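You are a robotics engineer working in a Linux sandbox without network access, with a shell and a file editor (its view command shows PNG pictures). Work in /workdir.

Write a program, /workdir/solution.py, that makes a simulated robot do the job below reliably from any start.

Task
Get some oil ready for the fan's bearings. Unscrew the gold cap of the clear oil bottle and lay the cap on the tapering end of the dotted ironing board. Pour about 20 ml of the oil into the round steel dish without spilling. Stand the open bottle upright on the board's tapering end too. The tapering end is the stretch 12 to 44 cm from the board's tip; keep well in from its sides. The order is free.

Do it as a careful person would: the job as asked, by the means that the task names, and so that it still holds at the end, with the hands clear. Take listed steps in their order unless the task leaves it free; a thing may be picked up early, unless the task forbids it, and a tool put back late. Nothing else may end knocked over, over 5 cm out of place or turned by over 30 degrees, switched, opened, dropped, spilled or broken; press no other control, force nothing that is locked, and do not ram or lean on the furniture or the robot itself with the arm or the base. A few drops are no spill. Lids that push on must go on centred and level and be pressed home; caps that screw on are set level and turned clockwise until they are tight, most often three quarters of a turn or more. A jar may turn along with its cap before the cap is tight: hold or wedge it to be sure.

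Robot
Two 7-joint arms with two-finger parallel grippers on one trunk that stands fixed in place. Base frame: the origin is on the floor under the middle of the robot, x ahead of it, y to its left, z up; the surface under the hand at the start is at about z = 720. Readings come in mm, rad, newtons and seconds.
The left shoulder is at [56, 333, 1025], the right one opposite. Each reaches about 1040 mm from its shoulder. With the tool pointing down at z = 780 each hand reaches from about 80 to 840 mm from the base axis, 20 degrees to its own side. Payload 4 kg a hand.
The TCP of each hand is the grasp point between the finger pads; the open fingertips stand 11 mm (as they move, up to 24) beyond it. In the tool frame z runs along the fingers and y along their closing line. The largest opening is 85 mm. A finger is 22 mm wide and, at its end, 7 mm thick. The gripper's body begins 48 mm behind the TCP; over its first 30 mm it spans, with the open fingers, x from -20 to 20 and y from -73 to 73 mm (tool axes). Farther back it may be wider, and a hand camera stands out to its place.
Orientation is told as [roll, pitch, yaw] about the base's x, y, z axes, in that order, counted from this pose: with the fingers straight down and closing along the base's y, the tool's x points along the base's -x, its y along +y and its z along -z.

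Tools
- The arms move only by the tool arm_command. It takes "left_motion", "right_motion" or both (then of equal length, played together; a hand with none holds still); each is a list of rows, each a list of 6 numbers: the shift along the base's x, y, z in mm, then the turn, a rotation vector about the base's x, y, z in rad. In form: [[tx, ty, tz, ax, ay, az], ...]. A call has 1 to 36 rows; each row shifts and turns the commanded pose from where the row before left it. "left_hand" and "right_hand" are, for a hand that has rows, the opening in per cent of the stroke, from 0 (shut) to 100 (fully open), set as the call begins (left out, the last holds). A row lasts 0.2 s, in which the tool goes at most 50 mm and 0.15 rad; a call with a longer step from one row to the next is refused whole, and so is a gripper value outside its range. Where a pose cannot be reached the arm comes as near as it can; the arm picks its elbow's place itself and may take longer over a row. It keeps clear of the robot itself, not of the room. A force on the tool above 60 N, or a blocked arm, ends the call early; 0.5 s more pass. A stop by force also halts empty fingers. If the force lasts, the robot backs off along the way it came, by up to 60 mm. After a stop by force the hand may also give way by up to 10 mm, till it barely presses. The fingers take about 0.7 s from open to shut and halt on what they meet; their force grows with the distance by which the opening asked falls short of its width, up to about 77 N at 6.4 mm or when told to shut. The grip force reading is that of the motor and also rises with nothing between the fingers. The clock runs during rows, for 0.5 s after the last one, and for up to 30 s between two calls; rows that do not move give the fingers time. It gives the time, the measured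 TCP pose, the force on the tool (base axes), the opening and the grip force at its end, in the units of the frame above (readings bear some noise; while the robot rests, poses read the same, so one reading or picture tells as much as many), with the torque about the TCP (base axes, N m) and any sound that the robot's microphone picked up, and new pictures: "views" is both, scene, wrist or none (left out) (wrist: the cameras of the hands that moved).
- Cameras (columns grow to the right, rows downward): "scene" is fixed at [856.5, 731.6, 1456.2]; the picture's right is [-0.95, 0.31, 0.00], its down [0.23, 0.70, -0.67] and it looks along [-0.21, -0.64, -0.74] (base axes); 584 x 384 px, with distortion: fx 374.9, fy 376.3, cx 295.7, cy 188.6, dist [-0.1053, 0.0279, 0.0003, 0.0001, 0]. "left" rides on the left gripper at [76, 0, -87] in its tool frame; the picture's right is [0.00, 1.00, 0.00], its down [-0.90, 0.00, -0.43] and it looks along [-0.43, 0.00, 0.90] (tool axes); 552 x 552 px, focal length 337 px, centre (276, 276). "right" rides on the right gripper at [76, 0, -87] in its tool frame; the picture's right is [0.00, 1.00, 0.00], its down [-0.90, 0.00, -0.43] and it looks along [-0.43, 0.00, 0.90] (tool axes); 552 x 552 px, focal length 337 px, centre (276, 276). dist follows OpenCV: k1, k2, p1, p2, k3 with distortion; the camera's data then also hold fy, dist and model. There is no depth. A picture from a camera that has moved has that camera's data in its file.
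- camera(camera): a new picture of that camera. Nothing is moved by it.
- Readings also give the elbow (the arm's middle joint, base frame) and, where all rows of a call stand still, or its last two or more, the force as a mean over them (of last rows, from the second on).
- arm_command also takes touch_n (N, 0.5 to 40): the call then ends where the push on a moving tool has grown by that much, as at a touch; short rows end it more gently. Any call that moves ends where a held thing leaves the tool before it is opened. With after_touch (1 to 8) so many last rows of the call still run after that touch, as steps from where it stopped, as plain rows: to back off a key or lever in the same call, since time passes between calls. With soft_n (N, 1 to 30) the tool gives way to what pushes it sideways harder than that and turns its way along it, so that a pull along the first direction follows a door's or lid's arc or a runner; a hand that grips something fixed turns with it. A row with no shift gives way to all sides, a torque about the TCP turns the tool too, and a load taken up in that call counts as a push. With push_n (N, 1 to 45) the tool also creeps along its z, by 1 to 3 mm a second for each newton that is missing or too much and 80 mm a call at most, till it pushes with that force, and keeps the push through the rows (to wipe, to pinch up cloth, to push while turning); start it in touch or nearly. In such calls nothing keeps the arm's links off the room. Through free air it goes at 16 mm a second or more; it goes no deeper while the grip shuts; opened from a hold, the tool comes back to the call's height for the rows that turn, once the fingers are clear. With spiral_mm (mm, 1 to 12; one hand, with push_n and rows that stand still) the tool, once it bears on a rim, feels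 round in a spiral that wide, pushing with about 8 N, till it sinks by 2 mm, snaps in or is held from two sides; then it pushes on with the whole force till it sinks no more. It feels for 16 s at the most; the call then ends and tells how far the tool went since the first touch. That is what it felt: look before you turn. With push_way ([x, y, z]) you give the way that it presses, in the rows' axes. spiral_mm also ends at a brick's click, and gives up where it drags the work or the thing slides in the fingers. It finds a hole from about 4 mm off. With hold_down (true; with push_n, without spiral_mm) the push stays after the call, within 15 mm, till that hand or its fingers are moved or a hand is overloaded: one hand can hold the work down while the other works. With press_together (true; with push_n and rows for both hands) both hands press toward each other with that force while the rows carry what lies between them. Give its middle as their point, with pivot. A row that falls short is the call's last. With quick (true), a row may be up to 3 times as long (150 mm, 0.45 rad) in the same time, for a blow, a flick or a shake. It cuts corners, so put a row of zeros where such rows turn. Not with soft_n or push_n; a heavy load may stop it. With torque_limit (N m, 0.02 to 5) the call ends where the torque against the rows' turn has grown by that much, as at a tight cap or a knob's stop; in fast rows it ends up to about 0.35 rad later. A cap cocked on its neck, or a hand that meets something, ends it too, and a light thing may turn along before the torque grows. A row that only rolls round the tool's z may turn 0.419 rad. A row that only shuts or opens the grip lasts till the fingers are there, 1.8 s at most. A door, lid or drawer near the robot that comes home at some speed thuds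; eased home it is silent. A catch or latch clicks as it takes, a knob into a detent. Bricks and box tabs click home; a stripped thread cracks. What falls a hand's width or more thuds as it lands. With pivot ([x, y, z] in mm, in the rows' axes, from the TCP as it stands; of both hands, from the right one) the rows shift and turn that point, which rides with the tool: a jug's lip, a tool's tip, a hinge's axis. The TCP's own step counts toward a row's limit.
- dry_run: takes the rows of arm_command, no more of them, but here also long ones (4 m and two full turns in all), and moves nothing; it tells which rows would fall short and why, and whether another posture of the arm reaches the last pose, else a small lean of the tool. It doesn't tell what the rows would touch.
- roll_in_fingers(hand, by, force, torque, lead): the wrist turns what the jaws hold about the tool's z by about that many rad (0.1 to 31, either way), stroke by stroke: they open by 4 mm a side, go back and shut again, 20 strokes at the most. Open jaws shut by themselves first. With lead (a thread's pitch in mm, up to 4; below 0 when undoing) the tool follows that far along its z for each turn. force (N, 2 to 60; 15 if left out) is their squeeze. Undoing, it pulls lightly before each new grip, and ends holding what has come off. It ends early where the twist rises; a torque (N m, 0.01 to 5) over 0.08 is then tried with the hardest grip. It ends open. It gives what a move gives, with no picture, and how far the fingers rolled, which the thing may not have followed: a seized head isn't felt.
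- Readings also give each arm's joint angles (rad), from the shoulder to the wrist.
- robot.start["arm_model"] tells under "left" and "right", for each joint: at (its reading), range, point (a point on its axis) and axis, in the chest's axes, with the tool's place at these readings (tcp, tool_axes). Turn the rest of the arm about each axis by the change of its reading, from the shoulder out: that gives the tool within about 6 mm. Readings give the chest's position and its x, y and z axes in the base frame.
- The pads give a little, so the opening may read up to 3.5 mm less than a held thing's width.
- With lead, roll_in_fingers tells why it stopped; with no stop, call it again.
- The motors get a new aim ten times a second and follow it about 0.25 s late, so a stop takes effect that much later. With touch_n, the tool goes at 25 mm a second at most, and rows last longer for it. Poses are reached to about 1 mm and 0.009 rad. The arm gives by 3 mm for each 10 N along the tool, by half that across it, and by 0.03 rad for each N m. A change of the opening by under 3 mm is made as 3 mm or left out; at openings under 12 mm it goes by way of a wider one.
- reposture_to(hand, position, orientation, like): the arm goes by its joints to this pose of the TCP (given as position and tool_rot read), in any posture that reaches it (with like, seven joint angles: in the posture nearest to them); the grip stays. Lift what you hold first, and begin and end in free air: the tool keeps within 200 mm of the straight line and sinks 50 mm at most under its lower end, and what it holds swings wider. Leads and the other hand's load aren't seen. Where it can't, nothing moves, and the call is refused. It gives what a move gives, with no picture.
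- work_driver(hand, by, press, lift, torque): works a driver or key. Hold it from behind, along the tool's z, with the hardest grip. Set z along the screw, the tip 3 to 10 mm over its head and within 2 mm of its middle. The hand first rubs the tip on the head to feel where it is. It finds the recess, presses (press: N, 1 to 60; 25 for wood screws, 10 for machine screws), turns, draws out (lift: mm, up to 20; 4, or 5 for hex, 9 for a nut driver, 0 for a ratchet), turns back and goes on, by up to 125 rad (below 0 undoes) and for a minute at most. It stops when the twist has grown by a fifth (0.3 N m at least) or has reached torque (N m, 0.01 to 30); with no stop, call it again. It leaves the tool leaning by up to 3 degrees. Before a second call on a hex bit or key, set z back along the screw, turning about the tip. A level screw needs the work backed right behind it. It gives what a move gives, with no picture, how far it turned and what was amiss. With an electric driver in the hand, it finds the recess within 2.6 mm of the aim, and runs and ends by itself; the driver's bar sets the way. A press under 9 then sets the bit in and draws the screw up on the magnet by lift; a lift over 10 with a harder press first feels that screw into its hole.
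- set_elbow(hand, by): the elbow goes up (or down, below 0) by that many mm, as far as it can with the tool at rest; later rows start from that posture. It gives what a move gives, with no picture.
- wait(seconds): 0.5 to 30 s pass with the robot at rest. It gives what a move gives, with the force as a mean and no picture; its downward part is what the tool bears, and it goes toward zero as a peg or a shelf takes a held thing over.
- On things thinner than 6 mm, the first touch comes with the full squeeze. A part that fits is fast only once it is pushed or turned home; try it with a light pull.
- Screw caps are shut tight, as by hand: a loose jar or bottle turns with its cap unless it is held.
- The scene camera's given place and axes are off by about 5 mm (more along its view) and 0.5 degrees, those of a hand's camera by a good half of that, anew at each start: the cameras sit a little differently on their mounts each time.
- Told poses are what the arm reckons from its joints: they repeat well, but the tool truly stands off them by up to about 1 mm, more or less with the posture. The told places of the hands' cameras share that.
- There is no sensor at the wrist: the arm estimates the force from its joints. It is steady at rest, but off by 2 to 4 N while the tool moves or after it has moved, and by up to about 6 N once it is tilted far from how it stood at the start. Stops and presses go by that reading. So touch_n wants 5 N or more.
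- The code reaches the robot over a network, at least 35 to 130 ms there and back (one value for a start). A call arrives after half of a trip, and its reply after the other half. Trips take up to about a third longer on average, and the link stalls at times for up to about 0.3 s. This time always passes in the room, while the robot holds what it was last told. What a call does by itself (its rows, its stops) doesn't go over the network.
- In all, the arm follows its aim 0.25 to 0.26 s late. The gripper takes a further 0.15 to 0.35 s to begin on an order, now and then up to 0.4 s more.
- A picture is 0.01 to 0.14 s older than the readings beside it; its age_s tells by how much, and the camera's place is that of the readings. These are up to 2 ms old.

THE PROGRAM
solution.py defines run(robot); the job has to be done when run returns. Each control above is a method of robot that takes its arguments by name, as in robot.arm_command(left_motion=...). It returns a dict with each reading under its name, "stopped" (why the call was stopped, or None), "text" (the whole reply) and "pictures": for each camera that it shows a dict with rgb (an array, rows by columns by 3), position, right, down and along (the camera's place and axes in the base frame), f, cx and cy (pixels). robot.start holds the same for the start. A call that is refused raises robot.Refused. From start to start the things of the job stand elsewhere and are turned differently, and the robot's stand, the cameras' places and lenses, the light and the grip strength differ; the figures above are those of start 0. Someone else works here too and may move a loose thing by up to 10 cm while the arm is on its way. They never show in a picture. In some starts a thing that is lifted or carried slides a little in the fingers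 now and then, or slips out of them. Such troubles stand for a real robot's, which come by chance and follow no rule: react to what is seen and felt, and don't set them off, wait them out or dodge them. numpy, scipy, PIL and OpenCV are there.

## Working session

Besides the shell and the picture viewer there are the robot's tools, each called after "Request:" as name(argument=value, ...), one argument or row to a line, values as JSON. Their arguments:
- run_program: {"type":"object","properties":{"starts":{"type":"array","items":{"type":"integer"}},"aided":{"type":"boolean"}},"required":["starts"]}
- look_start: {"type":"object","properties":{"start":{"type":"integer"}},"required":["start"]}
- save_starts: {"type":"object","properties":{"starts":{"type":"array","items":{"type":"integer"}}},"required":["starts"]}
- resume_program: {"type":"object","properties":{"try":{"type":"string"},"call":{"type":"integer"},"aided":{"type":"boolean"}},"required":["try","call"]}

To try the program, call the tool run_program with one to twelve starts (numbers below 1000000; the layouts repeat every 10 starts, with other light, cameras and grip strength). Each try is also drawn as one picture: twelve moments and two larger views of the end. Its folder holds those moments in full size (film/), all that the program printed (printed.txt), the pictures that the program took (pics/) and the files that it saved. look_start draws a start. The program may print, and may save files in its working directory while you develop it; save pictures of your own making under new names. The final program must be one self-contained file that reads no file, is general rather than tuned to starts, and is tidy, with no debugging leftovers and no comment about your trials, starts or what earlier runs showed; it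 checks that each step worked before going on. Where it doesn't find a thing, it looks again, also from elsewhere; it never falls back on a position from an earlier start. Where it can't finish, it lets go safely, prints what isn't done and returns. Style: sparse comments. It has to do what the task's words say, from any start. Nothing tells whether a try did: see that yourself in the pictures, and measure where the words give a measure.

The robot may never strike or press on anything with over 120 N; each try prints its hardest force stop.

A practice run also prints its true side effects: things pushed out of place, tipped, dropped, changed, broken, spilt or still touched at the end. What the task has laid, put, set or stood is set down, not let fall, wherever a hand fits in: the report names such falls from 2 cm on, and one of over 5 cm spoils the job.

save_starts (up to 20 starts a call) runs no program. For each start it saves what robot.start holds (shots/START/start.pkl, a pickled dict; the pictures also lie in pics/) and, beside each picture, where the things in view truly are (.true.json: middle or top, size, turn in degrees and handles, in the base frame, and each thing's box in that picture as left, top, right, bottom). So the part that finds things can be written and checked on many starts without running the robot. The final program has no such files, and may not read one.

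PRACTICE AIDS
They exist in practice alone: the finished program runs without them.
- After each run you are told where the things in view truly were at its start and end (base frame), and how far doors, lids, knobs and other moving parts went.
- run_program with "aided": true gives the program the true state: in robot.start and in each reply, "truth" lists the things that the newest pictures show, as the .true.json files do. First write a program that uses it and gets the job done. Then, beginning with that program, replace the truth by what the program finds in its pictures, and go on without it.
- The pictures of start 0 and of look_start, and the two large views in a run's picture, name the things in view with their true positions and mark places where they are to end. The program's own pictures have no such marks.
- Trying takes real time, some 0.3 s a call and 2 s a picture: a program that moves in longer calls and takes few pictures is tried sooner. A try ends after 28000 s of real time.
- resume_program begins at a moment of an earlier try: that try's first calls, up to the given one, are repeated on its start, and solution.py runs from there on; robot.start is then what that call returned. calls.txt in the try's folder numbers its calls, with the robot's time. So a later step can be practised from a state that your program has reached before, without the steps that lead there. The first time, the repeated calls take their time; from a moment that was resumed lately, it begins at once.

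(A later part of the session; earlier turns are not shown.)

View /workdir/dev/b.png

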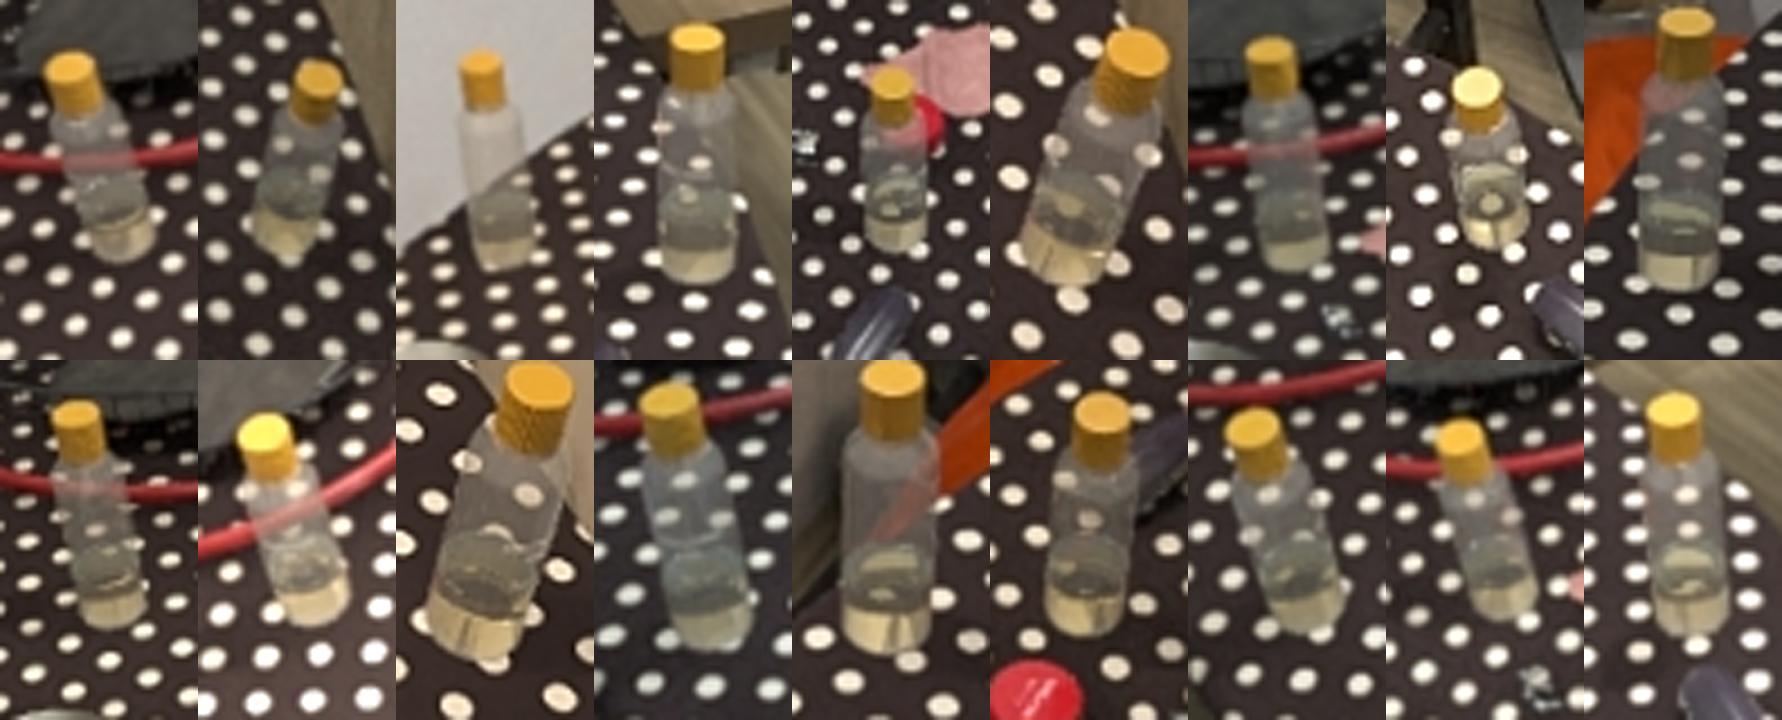

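```bash
cd /workdir/dev; cat > kin.py <<'EOF'
import numpy as np
import cv2
from scipy import ndimage
from scipy.optimize import least_squares
from scipy.spatial.transform import Rotation as Rot

UP = np.array([0.0, 0.0, 1.0])
TOOL_DOWN = np.diag([-1.0, 1.0, -1.0])
CAMERA_IN_TOOL = np.array([76.0, 0.0, -87.0])
rad = np.radians


def unit(v):
    v = np.asarray(v, float)
    return v / np.linalg.norm(v)


def turn(axis, angle):
    return cv2.Rodrigues(np.asarray(axis, float) * float(angle))[0]


def rotvec(R):
    return Rot.from_matrix(R).as_rotvec()


def heading(az):
    return np.array([np.cos(az), np.sin(az), 0.0])


def aim(az, dip, roll=0.0):
    """Tool axes for fingers that point toward az, dip below level, camera on top."""
    z = heading(az) * np.cos(dip) - UP * np.sin(dip)
    x = heading(az) * np.sin(dip) + UP * np.cos(dip)
    return turn(z, roll) @ np.column_stack([x, np.cross(z, x), z])


class Kinematics:
    def __init__(self, start, hand):
        m = start["arm_model"][hand]
        C = np.array(start["chest axes"], float).T
        o = np.array(start["chest position"], float)
        self.at = np.array(m["at"])
        self.lo, self.hi = np.array(m["range"]).T
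        self.points = np.array(m["point"]) @ C.T + o
        self.axes = np.array([unit(C @ a) for a in m["axis"]])
        self.tcp = C @ m["tcp"] + o
        self.R = Rot.from_matrix(C @ np.array(m["tool_axes"]).T).as_matrix()
        self.shoulder = self.points[1]

    def forward(self, q):
        R, t = np.eye(3), np.zeros(3)
        points, axes = np.empty((7, 3)), np.empty((7, 3))
        for i in range(7):
            points[i], axes[i] = R @ self.points[i] + t, R @ self.axes[i]
            R = R @ turn(self.axes[i], q[i] - self.at[i])
            t = points[i] - R @ self.points[i]
        return R @ self.tcp + t, R @ self.R, points, axes

    def swivel(self, points):
        """Angle of the elbow round the shoulder-wrist line: 0 on top, above 0 toward the left."""
        line = unit(points[5] - points[1])
        left = unit(np.cross(UP, line))
        e = points[3] - points[1]
        return np.arctan2(e @ left, e @ np.cross(line, left))

    def solve(self, p, R, seed, swivel):
        def residual(q):
            tp, tR, points, _ = self.forward(q)
            off = (self.swivel(points) - swivel + np.pi) % (2 * np.pi) - np.pi
            return np.r_[tp - p, 300 * cv2.Rodrigues(tR @ R.T)[0].ravel(), 5 * off]
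        lo, hi = self.lo + 0.05, self.hi - 0.05
        fit = least_squares(residual, np.clip(seed, lo + 1e-3, hi - 1e-3), bounds=(lo, hi), max_nfev=60)
        return fit.x, np.linalg.norm(fit.fun[:6])
EOF
cat > t1.py <<'EOF'
from kin import *
import pickle,time
np.set_printoptions(precision=2,suppress=True,linewidth=160)
d=pickle.load(open('../shots/8/start.pkl','rb'))
K=Kinematics(d,'left')
def segd(p,a,b):
    t=np.clip((p-a)@(b-a)/((b-a)@(b-a)),0,1);return np.linalg.norm(a+t*(b-a)-p)
def fan(pts,off):
    o=np.array([0,off-190,0])
    B=[((200,358,1135),5),((248,398,1106),65),((302,441,1073),65),((283,426,969),30),((284,425,860),45)]
    return min(segd(np.array(c)+o,pts[i],pts[j])-r-48 for c,r in B for i,j in[(1,3),(3,5)])
print(K.forward(K.at)[2], K.swivel(K.forward(K.at)[2]), fan(K.forward(K.at)[2],190))
for p,off in [((1003,49,795),240),((932,9,795),290),((682,112,795),240),((699,40,795),190),((918,250,800),240),((951,24,800),190),((951,150,800),190),((900,292,800),290),((850,300,795),190)]:
  p=np.array(p,float)
  az=np.arctan2(p[1]-333,p[0]-56)
  for dip in [15,25]:
    for sw in [0,-0.6]:
      for seed in ([0.3,1.2,0,0.8,0,-0.3,-1.57],):
        t=time.time()
        q,e=K.solve(p,aim(az,rad(dip)),seed,sw)
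        pts=K.forward(q)[2]
        print(p,dip,sw,q,round(e,1),pts[3].round(),round(fan(pts,off)),round(time.time()-t,2))
EOF
python3 t1.py
```

```text
[[  59.9  330.   896.4]
 [  56.8  334.4 1024.8]
 [ 149.3  407.4 1199.2]
 [ 243.8  469.8 1376.6]
 [ 429.9  383.  1340. ]
 [ 525.3  341.5 1319.8]
 [ 525.3  341.5 1152.4]] 0.5922806981758634 17.979613797852352
[1003.   49.  795.] 15 0 [ 0.3   1.52  0.04  0.62  0.02 -0.31 -0.05] 0.0 [ 463.  212. 1045.] 66 0.15
[1003.   49.  795.] 15 -0.6 [ 0.45  1.56  0.62  0.63  0.11 -0.32 -0.73] 0.0 [ 442.  154. 1027.] 86 0.1
[1003.   49.  795.] 25 0 [ 0.3   1.49  0.04  0.53  1.27 -0.02 -1.31] 0.0 [ 462.  213. 1060.] 63 0.27
[1003.   49.  795.] 25 -0.6 [ 0.43  1.51  0.63  0.54  1.25 -0.19 -1.85] 0.0 [ 445.  162. 1045.] 82 0.12
[932.   9. 795.] 15 0 [ 0.36  1.38  0.03  1.    0.01 -0.55 -0.03] 0.0 [ 449.  189. 1103.] 113 0.13
[932.   9. 795.] 15 -0.6 [ 0.6   1.44  0.61  1.01  0.05 -0.56 -0.66] 0.0 [ 409.  100. 1075.] 137 0.09
[932.   9. 795.] 25 0 [ 0.36  1.32  0.03  0.95  0.04 -0.26 -0.07] 0.0 [ 443.  191. 1128.] 111 0.15
[932.   9. 795.] 25 -0.6 [ 0.59  1.38  0.63  0.96  0.51 -0.36 -1.08] 0.0 [ 408.  105. 1101.] 135 0.1
[682. 112. 795.] 15 0 [ 0.35  1.17  0.02  2.06  0.   -1.4  -0.02] 0.0 [ 426.  202. 1188.] 58 0.1
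[682. 112. 795.] 15 -0.6 [ 0.78  1.29  0.6   2.07 -0.07 -1.37 -0.6 ] 0.0 [ 351.   49. 1140.] 107 0.16
[682. 112. 795.] 25 0 [ 0.35  1.03  0.02  2.05  0.01 -1.08 -0.02] 0.0 [ 402.  211. 1240.] 57 0.12
[682. 112. 795.] 25 -0.6 [ 0.8   1.16  0.66  2.07  0.13 -1.12 -0.66] 0.0 [ 334.   57. 1190.] 106 0.15
[699.  40. 795.] 15 0 [ 0.44  1.17  0.02  1.92  0.   -1.26 -0.02] 0.0 [ 413.  171. 1189.] 24 0.17
[699.  40. 795.] 15 -0.6 [ 0.86  1.28  0.61  1.94 -0.05 -1.24 -0.6 ] 0.0 [ 330.   29. 1142.] 77 0.15
[699.  40. 795.] 25 0 [ 0.44  1.05  0.02  1.91  0.01 -0.95 -0.02] 0.0 [ 392.  181. 1235.] 23 0.17
[699.  40. 795.] 25 -0.6 [ 0.87  1.17  0.66  1.93  0.15 -1.   -0.69] 0.0 [ 315.   37. 1187.] 75 0.16
[918. 250. 800.] 15 0 [ 0.1   1.27  0.02  1.34  0.01 -0.77 -0.03] 0.0 [ 460.  295. 1150.] 20 0.14
[918. 250. 800.] 15 -0.6 [ 0.41  1.35  0.62  1.35  0.02 -0.78 -0.63] 0.0 [ 439.  171. 1113.] 73 0.11
[918. 250. 800.] 25 0 [ 0.1   1.19  0.02  1.3   0.03 -0.48 -0.04] 0.0 [ 449.  296. 1181.] 18 0.13
[918. 250. 800.] 25 -0.6 [ 0.41  1.27  0.64  1.32  0.32 -0.56 -0.87] 0.0 [ 432.  174. 1145.] 70 0.1
[951.  24. 800.] 15 0 [ 0.34  1.4   0.03  0.93  0.01 -0.5  -0.04] 0.0 [ 453.  197. 1096.] 20 0.14
[951.  24. 800.] 15 -0.6 [ 0.56  1.46  0.61  0.94  0.06 -0.51 -0.68] 0.0 [ 418.  113. 1070.] 53 0.1
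[951.  24. 800.] 25 0 [ 0.34  1.34  0.03  0.87  0.06 -0.21 -0.08] 0.0 [ 448.  199. 1119.] 16 0.17
[951.  24. 800.] 25 -0.6 [ 0.55  1.4   0.63  0.89  0.61 -0.31 -1.18] 0.0 [ 417.  119. 1094.] 49 0.11
[951. 150. 800.] 15 0 [ 0.21  1.34  0.02  1.11  0.01 -0.62 -0.03] 0.0 [ 462.  251. 1122.] -6 0.17
[951. 150. 800.] 15 -0.6 [ 0.47  1.4   0.61  1.13  0.04 -0.62 -0.65] 0.0 [ 433.  147. 1091.] 39 0.12
[951. 150. 800.] 25 0 [ 0.21  1.27  0.02  1.07  0.04 -0.33 -0.05] 0.0 [ 454.  253. 1149.] -10 0.18
[951. 150. 800.] 25 -0.6 [ 0.46  1.34  0.63  1.08  0.44 -0.42 -1.  ] 0.0 [ 430.  152. 1119.] 34 0.14
[900. 292. 800.] 15 0 [ 0.05  1.24  0.02  1.42  0.01 -0.84 -0.03] 0.0 [ 458.  314. 1160.] 60 0.18
[900. 292. 800.] 15 -0.6 [ 0.38  1.33  0.62  1.44  0.01 -0.84 -0.63] 0.0 [ 442.  183. 1121.] 114 0.09
[900. 292. 800.] 25 0 [ 0.05  1.16  0.02  1.39  0.02 -0.55 -0.04] 0.0 [ 446.  315. 1192.] 59 0.15
[900. 292. 800.] 25 -0.6 [ 0.39  1.25  0.65  1.41  0.29 -0.62 -0.83] 0.0 [ 433.  185. 1154.] 112 0.09
[850. 300. 795.] 15 0 [ 0.05  1.21  0.02  1.62  0.01 -0.99 -0.02] 0.0 [ 453.  317. 1174.] -41 0.15
[850. 300. 795.] 15 -0.6 [ 0.41  1.3   0.61  1.63 -0.01 -0.99 -0.61] 0.0 [ 435.  173. 1132.] 25 0.11
[850. 300. 795.] 25 0 [ 0.05  1.11  0.02  1.59  0.02 -0.7  -0.03] 0.0 [ 437.  318. 1211.] -41 0.25
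[850. 300. 795.] 25 -0.6 [ 0.42  1.21  0.65  1.61  0.22 -0.76 -0.76] 0.0 [ 424.  175. 1168.] 23 0.16
```

```bash
cd /workdir/dev; cat > mot.py <<'EOF'


class Body:
    def __init__(self, robot):
        self.robot = robot
        self.last = robot.start
        self.kin = {h: Kinematics(MODEL_START if "arm_model" not in robot.start else robot.start, h) for h in ("left", "right")}

    def call(self, name, **args):
        reply = getattr(self.robot, name)(**args)
        self.last = {**self.last, **reply}
        return reply

    def pose(self, hand):
        R = Rot.from_euler("xyz", self.last[hand + "_tool_rot"]).as_matrix() @ TOOL_DOWN
        return np.array(self.last[hand + "_position"], float), R

    def joints(self, hand):
        return np.array(self.last[hand + "_joint angles"], float)

    def picture(self, camera):
        return self.robot.camera(camera=camera)["pictures"][camera]

    def rows(self, hand, p, R, n):
        p0, R0 = self.pose(hand)
        return np.r_[p - p0, rotvec(R @ R0.T)]

    def move(self, hand, p=None, R=None, step=30.0, spin=0.1, grip=None, **extra):
        p0, R0 = self.pose(hand)
        d = np.r_[(p0 if p is None else p) - p0, rotvec((R0 if R is None else R) @ R0.T)]
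        n = int(np.ceil(max(np.linalg.norm(d[:3]) / step, np.linalg.norm(d[3:]) / spin, 1)))
        w = np.minimum(1.0, np.minimum(np.arange(1, n + 3), np.arange(n + 2, 0, -1)) / 2.0) if n > 1 else np.ones(1)
        rows = np.outer(w / w.sum(), d).tolist()
        if grip is not None:
            extra[hand + "_hand"] = grip
        for i in range(0, len(rows), 36):
            reply = self.call("arm_command", **{hand + "_motion": rows[i:i + 36]}, **extra)
            if reply["stopped"]:
                break
        return reply

    def grip(self, hand, percent):
        return self.call("arm_command", **{hand + "_motion": [[0] * 6], hand + "_hand": percent})

    def reposture(self, hand, p, R, seed, swivel):
        q, err = self.kin[hand].solve(p, R, seed, swivel)
        rpy = Rot.from_matrix(R @ TOOL_DOWN).as_euler("xyz")
        print("want", q.round(2), round(err, 1))
        return self.call("reposture_to", hand=hand, position=list(map(float, p)), orientation=rpy.tolist(), like=q.tolist())

    def show(self, tag, hand):
        L = self.last
        k = self.kin[hand]
        print(tag, L["time_s"], L[hand + "_position"], L[hand + "_joint angles"], "elbow", L[hand + "_elbow"],
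              "sw %.2f" % k.swivel(k.forward(self.joints(hand))[2]), "w", L[hand + "_width"], "g", L[hand + "_grasp_force"], "F", L[hand + "_ft_force"], L["stopped"])
EOF
python3 - <<'EOF'
import pickle
d=pickle.load(open('/workdir/shots/0/start.pkl','rb'))
open('/workdir/dev/model.py','w').write('\nMODEL_START = '+repr({k:d[k] for k in ['arm_model','chest position','chest axes']})+'\n')
EOF
cat > e1.py <<'EOF'


def run(robot):
    b = Body(robot)
    T = {t["name"]: t for t in robot.start["truth"]} if isinstance(robot.start["truth"], list) else None
    print(str(robot.start["truth"])[:300])
    bottle = np.array([932.0, 9, 720])
    b.show("start", "left")
    b.move("left", np.array([560.0, 200, 1060]))
    b.show("in", "left")
    r = b.reposture("left", np.array([810.0, 220, 1030]), aim(-0.15, rad(64)), [0.4, 0.8, 0.6, 1.2, 0, 0.5, -0.6], -0.6)
    print(r["text"])
    b.show("survey", "left")
    b.picture("left"); b.picture("scene")
    az = np.arctan2(bottle[1] - 333, bottle[0] - 56)
    R = aim(az, rad(20))
    g = bottle + UP * 75
    b.move("left", g - 100 * R[:, 2] + UP * 40, R)
    b.show("pre", "left")
    b.picture("left")
    b.move("left", g - 60 * R[:, 2], R)
    b.show("pre2", "left")
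    b.picture("left")
    b.move("left", g, R, step=15)
    b.show("at", "left")
    b.picture("left")
    r = b.grip("left", 38)
    print(r["text"])
    b.picture("left"); b.picture("scene")
    b.move("left", g + UP * 50, R, step=15)
    b.show("lift", "left")
    r = b.move("left", np.array([760.0, 40, 860]), aim(rad(-25), rad(20)), views="both")
    b.show("moved", "left")
    print(r["text"], str(r.get("truth"))[:1500])
EOF
cat kin.py model.py mot.py e1.py > ../solution.py
```

```text
(no output)
```

Request:
run_program(
  starts=[0],
  aided=true,
)

```text
start 0: the program ran to its end; ended at 22 s after 15 calls; force stops 0; side effects: oil bottle is still touched; picture: runs/003_start0/film.png
truly, at the start (base frame, mm): oil bottle middle [932.0, 9.0, 786.0], turned 148.0 degrees; ironing board nose top [845.0, 290.0, 720.0], turned -90.0 degrees; steel parts dish middle [908.0, 239.0, 733.0], turned -128.0 degrees; fan motor middle [303.0, 541.0, 1073.0], turned to -0.0 degrees (shut -42.0, open 42.0); tilt neck middle [271.0, 517.0, 996.0], turned to 25.0 degrees (shut 0.0, open 25.0); motor cover middle [247.0, 499.0, 1106.0], turned -53.0 degrees; speed dial middle [313.0, 486.0, 861.0], turned to 0.0 degrees (shut 0.0, open 135.0); fan column middle [284.0, 525.0, 772.0], slid to -0.0 (shut -100.0, open 150.0); fan cord middle [357.0, 542.0, 749.0]; pink rag middle [769.0, 26.0, 722.0], its own corners [[694.0, 15.0, 720.0], [745.0, -42.0, 721.0], [835.0, 40.0, 720.0], [801.0, 91.0, 720.0]], 100% lying open; rim ring clip middle [644.0, -416.0, 727.0], turned to 80.0 degrees (shut 0.0, open 80.0); grease tin lid middle [790.0, 95.0, 737.0], turned -90.0 degrees; small oil cup middle [520.0, -450.0, 734.0], turned -90.0 degrees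; grease tin middle [790.0, 95.0, 730.0], turned -90.0 degrees; fan plug middle [308.0, 613.0, 761.0], turned -160.0 degrees; oil bottle cap middle [932.0, 9.0, 844.0], turned 148.0 degrees
truly, at the end (base frame, mm): oil bottle middle [760.0, 40.0, 852.0], turned 144.0 degrees; ironing board nose top [845.0, 290.0, 720.0], turned -90.0 degrees; steel parts dish middle [908.0, 239.0, 733.0], turned -128.0 degrees; oil bottle cap middle [760.0, 40.0, 910.0], turned 144.0 degrees; grease tin lid middle [790.0, 95.0, 737.0], turned -90.0 degrees; pink rag middle [769.0, 26.0, 722.0], its own corners [[694.0, 15.0, 720.0], [745.0, -42.0, 721.0], [835.0, 40.0, 720.0], [801.0, 91.0, 720.0]], 100% lying open; grease tin middle [790.0, 95.0, 730.0], turned -90.0 degrees; cover screw middle [856.0, 111.0, 723.0], turned -65.0 degrees; cross-head screwdriver middle [782.0, 321.0, 733.0], turned 76.0 degrees; fan propeller middle [889.0, -311.0, 756.0], turned -40.0 degrees; rim ring middle [885.0, -290.0, 727.0], turned -90.0 degrees; front guard middle [888.0, -295.0, 756.0], turned -90.0 degrees; rim ring clip middle [644.0, -416.0, 727.0], turned to 80.0 degrees (shut 0.0, open 80.0); small oil cup middle [520.0, -450.0, 734.0], turned -90.0 degrees
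truly, parts that move: fan motor turns from -42 (shut) to 42 (open) degrees: -0 at the start, -0 to -0 on the way, -0 at the end; tilt neck turns from 0 (shut) to 25 (open) degrees: 25 at the start, 25 to 25 on the way, 25 at the end; speed dial turns from 0 (shut) to 135 (open) degrees: 0 at the start, 0 to 0 on the way, 0 at the end; fan column slides from -100 (shut) to 150 (open) mm: -0 at the start, -0 to -0 on the way, -0 at the end; rim ring clip turns from 0 (shut) to 80 (open) degrees: 80 at the start, 80 to 80 on the way, 80 at the end
318, -0.414, 0.885] elbow [467.9, 290.9, 1121.0] sw 0.62 w 37.7 g 43.9 F [1.9, 1.4, -0.1] None
moved 22.3 [759.0, 40.5, 860.8] [-0.094, 1.168, -0.75, 1.761, -0.115, -0.853, 0.768] elbow [443.2, 374.0, 1193.8] sw 0.70 w 37.7 g 44.1 F [1.7, 0.2, 1.5] None
time_s: 22.3
left_position: [759.0, 40.5, 860.8]
left_tool_rot: [0.0, 1.22, 2.709]
left_ft_force: [1.7, 0.2, 1.5]
left_torque: [-0.08, 0.38, -0.11]
left_width: 37.7
left_grasp_force: 44.1
left_joint angles: [-0.094, 1.168, -0.75, 1.761, -0.115, -0.853, 0.768]
left_elbow: [443.2, 374.0, 1193.8]
right_position: [530.1, -118.6, 991.5]
right_tool_rot: [0.0, 0.0, 0.0]
right_ft_force: [0.1, 0.4, -0.2]
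right_torque: [-0.09, 0.05, -0.03]
right_width: 85.1
right_grasp_force: 0.1
right_joint angles: [0.075, 0.611, -0.62, 1.302, 0.349, 1.337, 2.452]
right_elbow: [298.0, -318.0, 1372.2]
left joints allow a turn about the tool's z of: [5.411, -5.411]
chest position: [0.0, 0.1, 1024.7]
chest axes: [[1.0, 0.0, 0.0], [0.0, 1.0, 0.0], [0.0, 0.0, 1.0]] [{'name': 'oil bottle', 'centre': [760.0, 40.0, 852.0], 'size': [39.0, 39.0, 133.0], 'yaw': 144.0, 'tilt': 0, 'foot_top_z': [786.0, 919.0]}, {'name': 'ironing board nose', 'top': [845.0, 290.0, 720.0], 'size': [340.0, 200.0], 'yaw': -90.0}, {'name': 'steel parts dish', 'centre': [908.0, 239.0, 733.0], 'size': [94.0, 92.0, 25.0], 'yaw': -128.0, 'tilt': 0, 'foot_top_z': [720.0, 745.0]}, {'name': 'oil bottle cap', 'centre': [760.0, 40.0, 910.0], 'size': [25.0, 25.0, 24.0], 'yaw': 144.0, 'tilt': 0, 'foot_top_z': [898.0, 922.0]}, {'name': 'grease tin lid', 'centre': [790.0, 95.0, 737.0], 'size': [45.0, 45.0, 11.0], 'yaw': -90.0, 'tilt': 1, 'foot_top_z': [731.0, 743.0]}, {'name': 'pink rag', 'centre': [769.0, 26.0, 722.0], 'corners': [[835.0, 40.0, 720.0], [801.0, 91.0, 720.0], [694.0, 15.0, 720.0], [745.0, -42.0, 721.0]], 'top_z': 728.0, 'own_corners': [[694.0, 15.0, 720.0], [745.0, -42.0, 721.0], [835.0, 40.0, 720.0], [801.0, 91.0, 720.0]], 'lies_open': 1.0}, {'name': 'grease tin', 'centre': [790.0, 95.0, 730.0], 'size': [43.0, 43.0, 19.0], 'yaw': -90.0, 'tilt': 1, 'foot_top_z': [720.0, 740.0]}, {'name': 'cover screw', 'centre': [856.0, 111.0, 723.0], 'size': [8.0, 8.0, 15.0], 'yaw': -65.0, 'tilt': 81, 'foot_top_z': [718.0, 728.0]}, {'name': 'cross-head screwdriver', 'centre': [782.0, 321.0, 733.0], 'size': [192.0, 26.0, 30.0], 'yaw': 76.0, 'tilt': 30, 'foot_top_z': [714.0, 752.0]}, {'name': 'fan propeller', 'centre': [889.0, -311.0, 756.0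], 'size': [378.0, 379.0, 48.0], 'yaw': -
```

```bash
cd /workdir/runs/003_start0; ls . pics film; cut -c1-260 printed.txt | grep -v "^right_\|^chest" | head -50; cat calls.txt | cut -c1-150
cat > /workdir/dev/mont.py <<'EOF'
import sys,cv2,numpy as np
out=sys.argv[1]; cols=int(sys.argv[2]); sc=float(sys.argv[3]); fs=sys.argv[4:]
ims=[]
for f in fs:
    im=cv2.imread(f); h,w=im.shape[:2]
    im=cv2.resize(im,None,fx=sc,fy=sc,interpolation=cv2.INTER_AREA if sc<1 else cv2.INTER_CUBIC)
    cv2.putText(im,'/'.join(f.split('/')[-3:])[-30:].replace('/pics','').replace('.png',''),(3,14),0,0.45,(0,255,255),1)
    ims.append(im)
H=max(i.shape[0] for i in ims);W=max(i.shape[1] for i in ims)
ims=[np.pad(i,((0,H-i.shape[0]),(0,W-i.shape[1]),(0,0))) for i in ims]
while len(ims)%cols: ims.append(np.zeros_like(ims[0]))
cv2.imwrite(out,np.vstack([np.hstack(ims[i:i+cols]) for i in range(0,len(ims),cols)]))
EOF
python3 /workdir/dev/mont.py /workdir/dev/m.png 3 1 $(ls pics/*left.png | tail -6)
```

```text
.:
calls.txt
film
film.png
pics
printed.txt
solution.py

film:
00_0s.png
01_10s.png
02_10s.png
03_10s.png
04_10s.png
05_16s.png
06_16s.png
07_18s.png
08_18s.png
09_22s.png
10_22s.png
11_22s.png

pics:
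000_left.json
000_left.png
000_right.json
000_right.png
000_scene.json
000_scene.png
004_left.json
004_left.png
005_scene.json
005_scene.png
007_left.json
007_left.png
009_left.json
009_left.png
012_left.json
012_left.png
014_left.json
014_left.png
015_scene.json
015_scene.png
017_left.json
017_left.png
017_scene.json
017_scene.png
[{'name': 'oil bottle', 'centre': [932.0, 9.0, 786.0], 'size': [39.0, 39.0, 133.0], 'yaw': 148.0, 'tilt': 0, 'foot_top_z': [720.0, 853.0]}, {'name': 'ironing board nose', 'top': [845.0, 290.0, 720.0], 'size': [340.0, 200.0], 'yaw': -90.0}, {'name': 'steel part
start 0.0 [440.2, 318.6, 1050.4] [-0.89, 0.621, -1.553, 1.614, 0.623, 1.525, 2.447] elbow [202.0, 523.0, 1370.9] sw 0.86 w 85.1 g 0.0 F [0.0, 0.0, 0.0] None
in 2.4 [560.3, 200.4, 1059.7] [-0.276, 0.784, -1.264, 1.117, 0.745, 1.691, 2.377] elbow [339.1, 419.1, 1326.9] sw 0.93 w 85.1 g 0.1 F [0.3, -0.6, 0.3] None
want [ 0.39  0.87  0.76  0.78 -0.68  1.2   0.28] 0.0
time_s: 9.6
left_position: [809.6, 220.0, 1029.8]
left_tool_rot: [0.004, 0.452, 2.995]
left_ft_force: [-0.2, -0.4, 0.3]
left_torque: [-0.13, 0.06, -0.05]
left_width: 85.1
left_grasp_force: 0.0
left_joint angles: [0.382, 0.867, 0.719, 0.778, -0.646, 1.19, 0.267]
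left_elbow: [362.8, 215.9, 1294.0]
survey 9.6 [809.6, 220.0, 1029.8] [0.382, 0.867, 0.719, 0.778, -0.646, 1.19, 0.267] elbow [362.8, 215.9, 1294.0] sw -0.57 w 85.1 g 0.0 F [-0.2, -0.4, 0.3] None
pre 12.9 [843.9, 41.7, 869.3] [-0.014, 1.192, -0.686, 1.466, -0.237, -0.684, 0.81] elbow [448.9, 341.9, 1184.0] sw 0.65 w 85.1 g 0.1 F [1.6, 1.3, 1.3] None
pre2 14.5 [879.3, 28.4, 815.7] [0.024, 1.344, -0.684, 1.271, -0.175, -0.625, 0.813] elbow [469.1, 327.2, 1122.9] sw 0.69 w 85.1 g 0.1 F [2.3, 0.1, 2.2] None
at 16.5 [931.3, 9.1, 794.3] [0.105, 1.449, -0.646, 0.969, -0.188, -0.443, 0.824] elbow [475.8, 293.0, 1080.0] sw 0.68 w 85.1 g 0.1 F [1.3, -0.2, 2.0] None
time_s: 18.3
left_position: [931.5, 9.4, 795.2]
left_tool_rot: [0.003, 1.222, 2.784]
left_ft_force: [1.8, -0.3, 1.8]
left_mean force: [1.43, -0.49, 1.78]
left_torque: [-0.2, 0.42, -0.05]
left_width: 37.7
left_grasp_force: 44.4
left_joint angles: [0.103, 1.447, -0.646, 0.969, -0.188, -0.445, 0.824]
left_elbow: [476.1, 293.0, 1081.1]
left joints allow a turn about the tool's z of: [6.109, -6.109]
lift 20.1 [932.6, 9.1, 844.8] [0.112, 1.347, -0.616, 1.005, -0.318, -0.414, 0.885] elbow [467.9, 290.9, 1121.0] sw 0.62 w 37.7 g 43.9 F [1.9, 1.4, -0.1] None
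moved 22.3 [759.0, 40.5, 860.8] [-0.094, 1.168, -0.75, 1.761, -0.115, -0.853, 0.768] elbow [443.2, 374.0, 1193.8] sw 0.70 w 37.7 g 44.1 F [1.7, 0.2, 1.5] None
time_s: 22.3
left_position: [759.0, 40.5, 860.8]
left_tool_rot: [0.0, 1.22, 2.709]
left_ft_force: [1.7, 0.2, 1.5]
left_torque: [-0.08, 0.38, -0.11]
left_width: 37.7
left_grasp_force: 44.1
left_joint angles: [-0.094, 1.168, -0.75, 1.761, -0.115, -0.853, 0.768]
left_elbow: [443.2, 374.0, 1193.8]
left joints allow a turn about the tool's z of: [5.411, -5.411]
1 2.4 s arm_command
2 9.6 s reposture_to
3 9.6 s camera
4 9.7 s camera
5 12.9 s arm_command
6 13.0 s camera
7 14.5 s arm_command
8 14.6 s camera
9 16.5 s arm_command
10 16.5 s camera
11 18.3 s arm_command
12 18.3 s camera
13 18.4 s camera
14 20.1 s arm_command
15 22.3 s arm_command
```

View /workdir/dev/m.png

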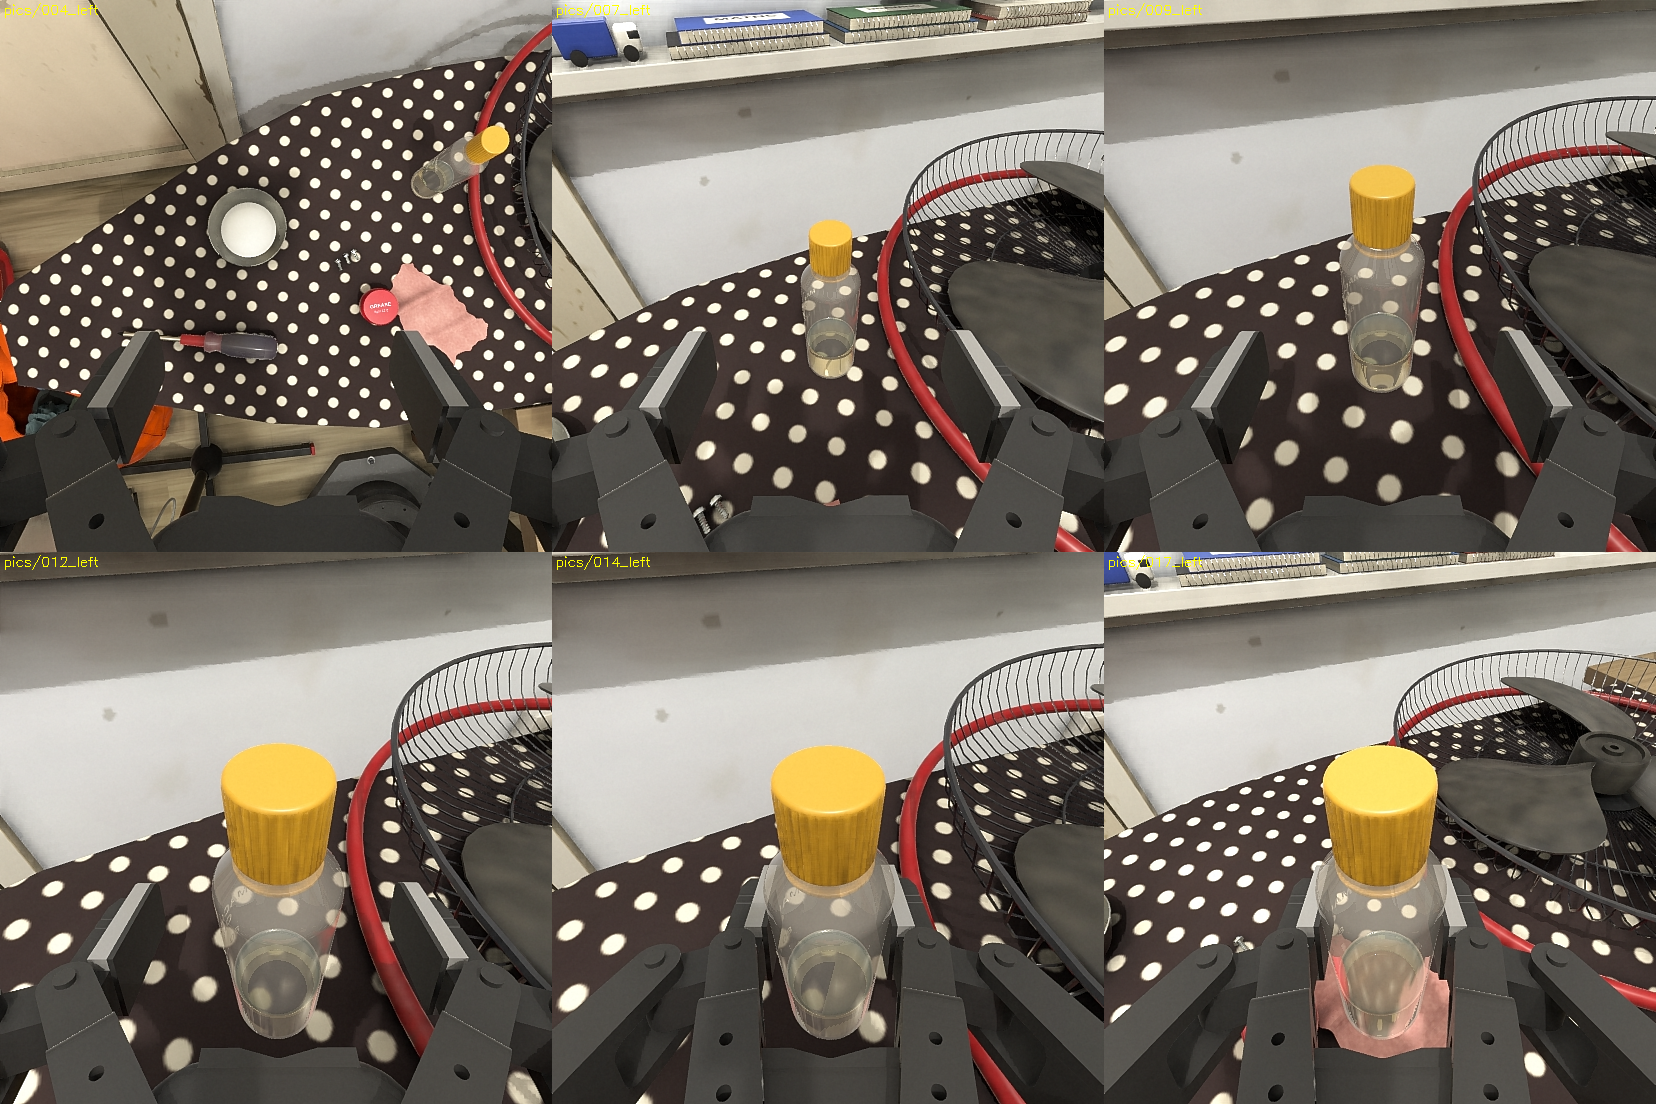

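View /workdir/runs/003_start0/film.png

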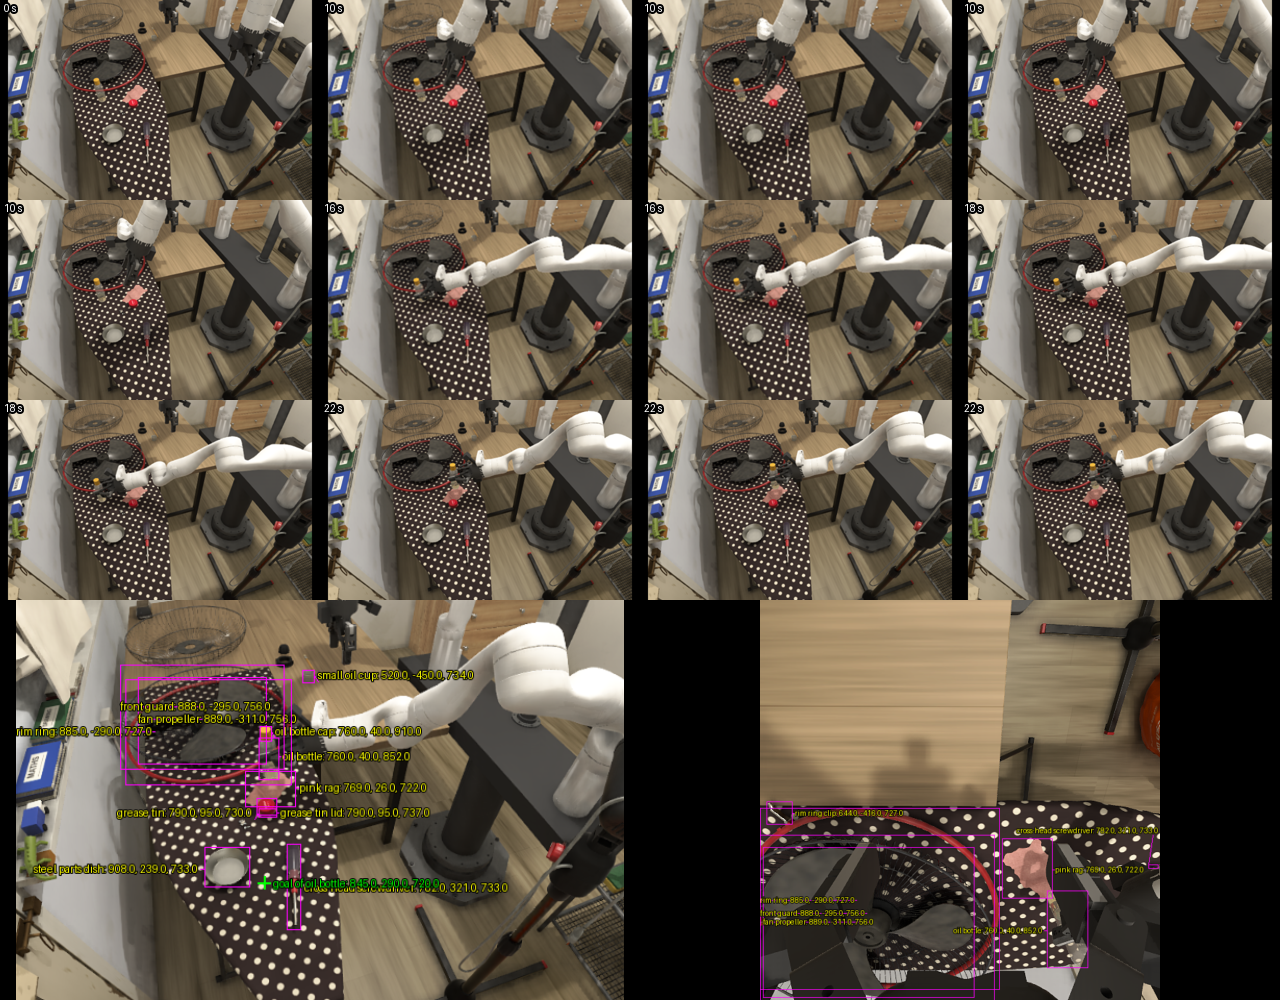

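```bash
cd /workdir/dev; cat > e2.py <<'EOF'


def segd(p,a,b):
    t=np.clip((p-a)@(b-a)/((b-a)@(b-a)),0,1);return np.linalg.norm(a+t*(b-a)-p)
def fan(pts,off):
    o=np.array([0,off-190,0])
    B=[((200,358,1135),5),((248,398,1106),65),((302,441,1073),65),((283,426,969),30),((284,425,860),45)]
    return min(segd(np.array(c)+o,pts[i],pts[j])-r-48 for c,r in B for i,j in[(1,3),(3,5)])

def run(robot):
    b = Body(robot)
    def show(t):
        b.show(t+" fan %.0f"%fan(b.kin["left"].forward(b.joints("left"))[2],190),"left")
    show("start")
    b.move("left", np.array([560.0, 200, 1060]))
    show("in")
    r = b.reposture("left", np.array([810.0, 150, 1030]), aim(-0.25, rad(64)), [0.4, 0.8, 0.6, 1.2, 0, 0.5, -0.6], -0.6)
    show("survey")
    b.grip("left", 100); show("still")
    for i in range(3):
        b.call("arm_command", left_motion=[[-2,0,-2,0,0,0]]); show("small")
    for i in range(3):
        b.call("arm_command", left_motion=[[-2,0,-2,0,0,0]]*5); show("5 small")
    r = b.reposture("left", np.array([850.0, 100, 850]), aim(-0.25, rad(20)), [0.4, 1.2, 0.6, 1.2, 0, -0.5, -0.6], -0.6)
    show("low")
    for i in range(3):
        b.call("arm_command", left_motion=[[0,0,-2,0,0,0]]); show("small")
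    for i in range(3):
        b.call("arm_command", left_motion=[[0,0,2,0,0,0]]*5); show("5 small")
    for i in range(3):
        b.call("arm_command", left_motion=[[0,10,0,0,0,0]]*5); show("5 side")
    b.picture("scene")
EOF
cat kin.py model.py mot.py e2.py > ../solution.py
```

```text
(no output)
```

Request:
run_program(
  starts=[8],
)

```text
start 8: the program ran to its end; ended at 36 s after 20 calls; force stops 0; side effects: motor cover was pushed out of place; fan shaft is still touched; picture: runs/004_start8/film.png
truly, at the start (base frame, mm): oil bottle middle [699.0, 40.0, 786.0], turned 131.0 degrees; ironing board nose top [845.0, 190.0, 720.0], turned -90.0 degrees; steel parts dish middle [951.0, 87.0, 733.0], turned 28.0 degrees; swing knob middle [351.0, 480.0, 1118.0], slid to 0.0 (shut 0.0, open 9.0); fan motor middle [302.0, 441.0, 1073.0], turned to 2.2 degrees (shut -42.0, open 42.0); speed dial middle [313.0, 386.0, 861.0], turned to 0.0 degrees (shut 0.0, open 135.0); tilt neck middle [271.0, 417.0, 995.0], turned to 25.0 degrees (shut 0.0, open 25.0); motor cover middle [248.0, 398.0, 1106.0], turned -51.0 degrees; motor shaft middle [227.0, 380.0, 1119.0], turned to -9.3 degrees (shut 0.0, open 360.0); fan cord middle [356.0, 445.0, 748.0]; fan column middle [283.0, 425.0, 772.0], slid to -0.6 (shut -100.0, open 150.0); small oil cup middle [520.0, -550.0, 734.0], turned -90.0 degrees; rim ring clip middle [644.0, -516.0, 727.0], turned to 80.0 degrees (shut 0.0, open 80.0); fan plug middle [306.0, 516.0, 761.0], turned -159.0 degrees; oil bottle cap middle [699.0, 40.0, 844.0], turned 131.0 degrees; cross-head screwdriver middle [782.0, 221.0, 733.0], turned 76.0 degrees
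truly, at the end (base frame, mm): oil bottle middle [699.0, 40.0, 786.0], turned 131.0 degrees; ironing board nose top [845.0, 190.0, 720.0], turned -90.0 degrees; steel parts dish middle [951.0, 87.0, 733.0], turned 28.0 degrees; cross-head screwdriver middle [782.0, 221.0, 733.0], turned 76.0 degrees; oil bottle cap middle [699.0, 40.0, 844.0], turned 131.0 degrees; grease tin lid middle [790.0, -5.0, 737.0], turned -90.0 degrees; grease tin middle [790.0, -5.0, 730.0], turned -90.0 degrees; small oil cup middle [520.0, -550.0, 734.0], turned -90.0 degrees; rim ring clip middle [644.0, -516.0, 727.0], turned to 80.0 degrees (shut 0.0, open 80.0); pink rag middle [769.0, -74.0, 722.0], its own corners [[694.0, -85.0, 720.0], [745.0, -142.0, 721.0], [835.0, -60.0, 720.0], [801.0, -9.0, 720.0]], 100% lying open; toy lizard middle [1228.0, 126.0, 902.0], turned -76.0 degrees; door bolt middle [1257.0, 218.0, 817.0], slid to 0.0 (shut 0.0, open 34.0); belt buckle middle [1221.0, 421.0, 945.0], turned -90.0 degrees; grease brush middle [484.0, -650.0, 724.0], turned -90.0 degrees
truly, parts that move: swing knob slides from 0 (shut) to 9 (open) mm: 0 at the start, 0 to 0 on the way, 0 at the end; fan motor turns from -42 (shut) to 42 (open) degrees: 2.2 at the start, 2.2 to 7.8 on the way, 7.8 at the end; speed dial turns from 0 (shut) to 135 (open) degrees: 0 at the start, 0 to 0 on the way, 0 at the end; tilt neck turns from 0 (shut) to 25 (open) degrees: 25 at the start, 25 to 25 on the way, 25 at the end; motor shaft turns from 0 (shut) to 360 (open) degrees: -9.3 at the start, -9.3 to -9.3 on the way, -9.3 at the end; fan column slides from -100 (shut) to 150 (open) mm: -0.6 at the start, -0.6 to -0.6 on the way, -0.6 at the end; rim ring clip turns from 0 (shut) to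 80 (open) degrees: 80 at the start, 80 to 80 on the way, 80 at the end; door bolt slides from 0 (shut) to 34 (open) mm: 0 at the start, 0 to 0 on the way, 0 at the end
26, -0.613, 1.196, 0.253] elbow [360.1, 194.0, 1285.9] sw -0.54 w 85.2 g 0.2 F [0.8, -0.1, 0.2] None
small fan 26 13.2 [804.1, 149.8, 1023.6] [0.45, 0.887, 0.672, 0.745, -0.613, 1.185, 0.258] elbow [359.0, 193.0, 1288.1] sw -0.54 w 85.2 g 0.0 F [1.4, -0.3, -0.1] None
5 small fan 30 14.8 [794.0, 149.5, 1013.7] [0.478, 0.859, 0.668, 0.84, -0.607, 1.126, 0.283] elbow [348.1, 188.1, 1296.9] sw -0.52 w 85.2 g 0.2 F [1.1, 1.4, 0.3] None
5 small fan 34 16.4 [784.3, 149.9, 1003.6] [0.503, 0.834, 0.663, 0.927, -0.604, 1.07, 0.305] elbow [339.1, 185.0, 1304.0] sw -0.50 w 85.2 g 0.1 F [1.8, -1.3, -1.3] None
5 small fan 36 18.2 [773.7, 149.8, 994.3] [0.524, 0.812, 0.66, 1.005, -0.602, 1.019, 0.325] elbow [330.0, 181.9, 1311.0] sw -0.49 w 85.2 g 0.1 F [1.9, -0.7, -1.7] None
want [ 0.68  1.18  0.67  1.54  0.15 -0.7  -0.73] 0.0
low fan 55 24.1 [850.0, 100.3, 849.5] [0.67, 1.168, 0.646, 1.543, 0.129, -0.691, -0.691] elbow [368.8, 93.9, 1186.2] sw -0.58 w 85.2 g 0.0 F [0.0, -2.3, -2.3] None
small fan 55 24.9 [850.2, 100.1, 848.6] [0.67, 1.169, 0.646, 1.541, 0.127, -0.693, -0.689] elbow [369.0, 93.9, 1185.1] sw -0.58 w 85.2 g 0.0 F [-0.6, -1.7, -0.7] None
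small fan 55 25.7 [850.0, 100.3, 846.0] [0.67, 1.175, 0.646, 1.539, 0.124, -0.695, -0.688] elbow [370.1, 93.2, 1183.0] sw -0.58 w 85.2 g 0.1 F [-0.6, -1.6, -1.0] None
small fan 55 26.5 [849.9, 100.2, 843.8] [0.668, 1.18, 0.644, 1.539, 0.12, -0.698, -0.688] elbow [369.8, 93.1, 1180.9] sw -0.58 w 85.2 g 0.0 F [-0.8, -3.2, -1.2] None
5 small fan 54 28.1 [849.7, 99.9, 853.8] [0.668, 1.157, 0.642, 1.545, 0.134, -0.686, -0.688] elbow [368.0, 95.0, 1190.1] sw -0.57 w 85.2 g 0.1 F [-1.2, -1.0, -2.3] None
5 small fan 54 29.7 [849.9, 99.9, 863.8] [0.667, 1.134, 0.639, 1.548, 0.148, -0.672, -0.686] elbow [365.0, 98.2, 1198.9] sw -0.56 w 85.2 g 0.1 F [-1.1, -1.1, -2.7] None
5 small fan 53 31.3 [849.9, 99.8, 873.6] [0.668, 1.115, 0.642, 1.552, 0.164, -0.66, -0.695] elbow [361.9, 100.0, 1205.9] sw -0.55 w 85.2 g 0.1 F [-1.1, -0.9, -1.6] None
5 side fan 43 33.1 [850.1, 149.7, 874.3] [0.583, 1.1, 0.637, 1.6, 0.253, -0.747, -0.717] elbow [377.9, 128.1, 1213.2] sw -0.54 w 85.2 g 0.1 F [-0.8, -2.6, -0.1] None
5 side fan 30 34.7 [850.2, 199.7, 873.9] [0.489, 1.089, 0.63, 1.634, 0.339, -0.827, -0.731] elbow [393.9, 160.0, 1217.1] sw -0.54 w 85.2 g 0.1 F [0.0, -2.0, -3.2] None
5 side fan 16 36.3 [849.5, 248.5, 873.5] [0.396, 1.086, 0.634, 1.649, 0.424, -0.901, -0.752] elbow [408.0, 191.0, 1217.0] sw -0.54 w 85.2 g 0.1 F [-0.5, -0.9, -0.7] None
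```

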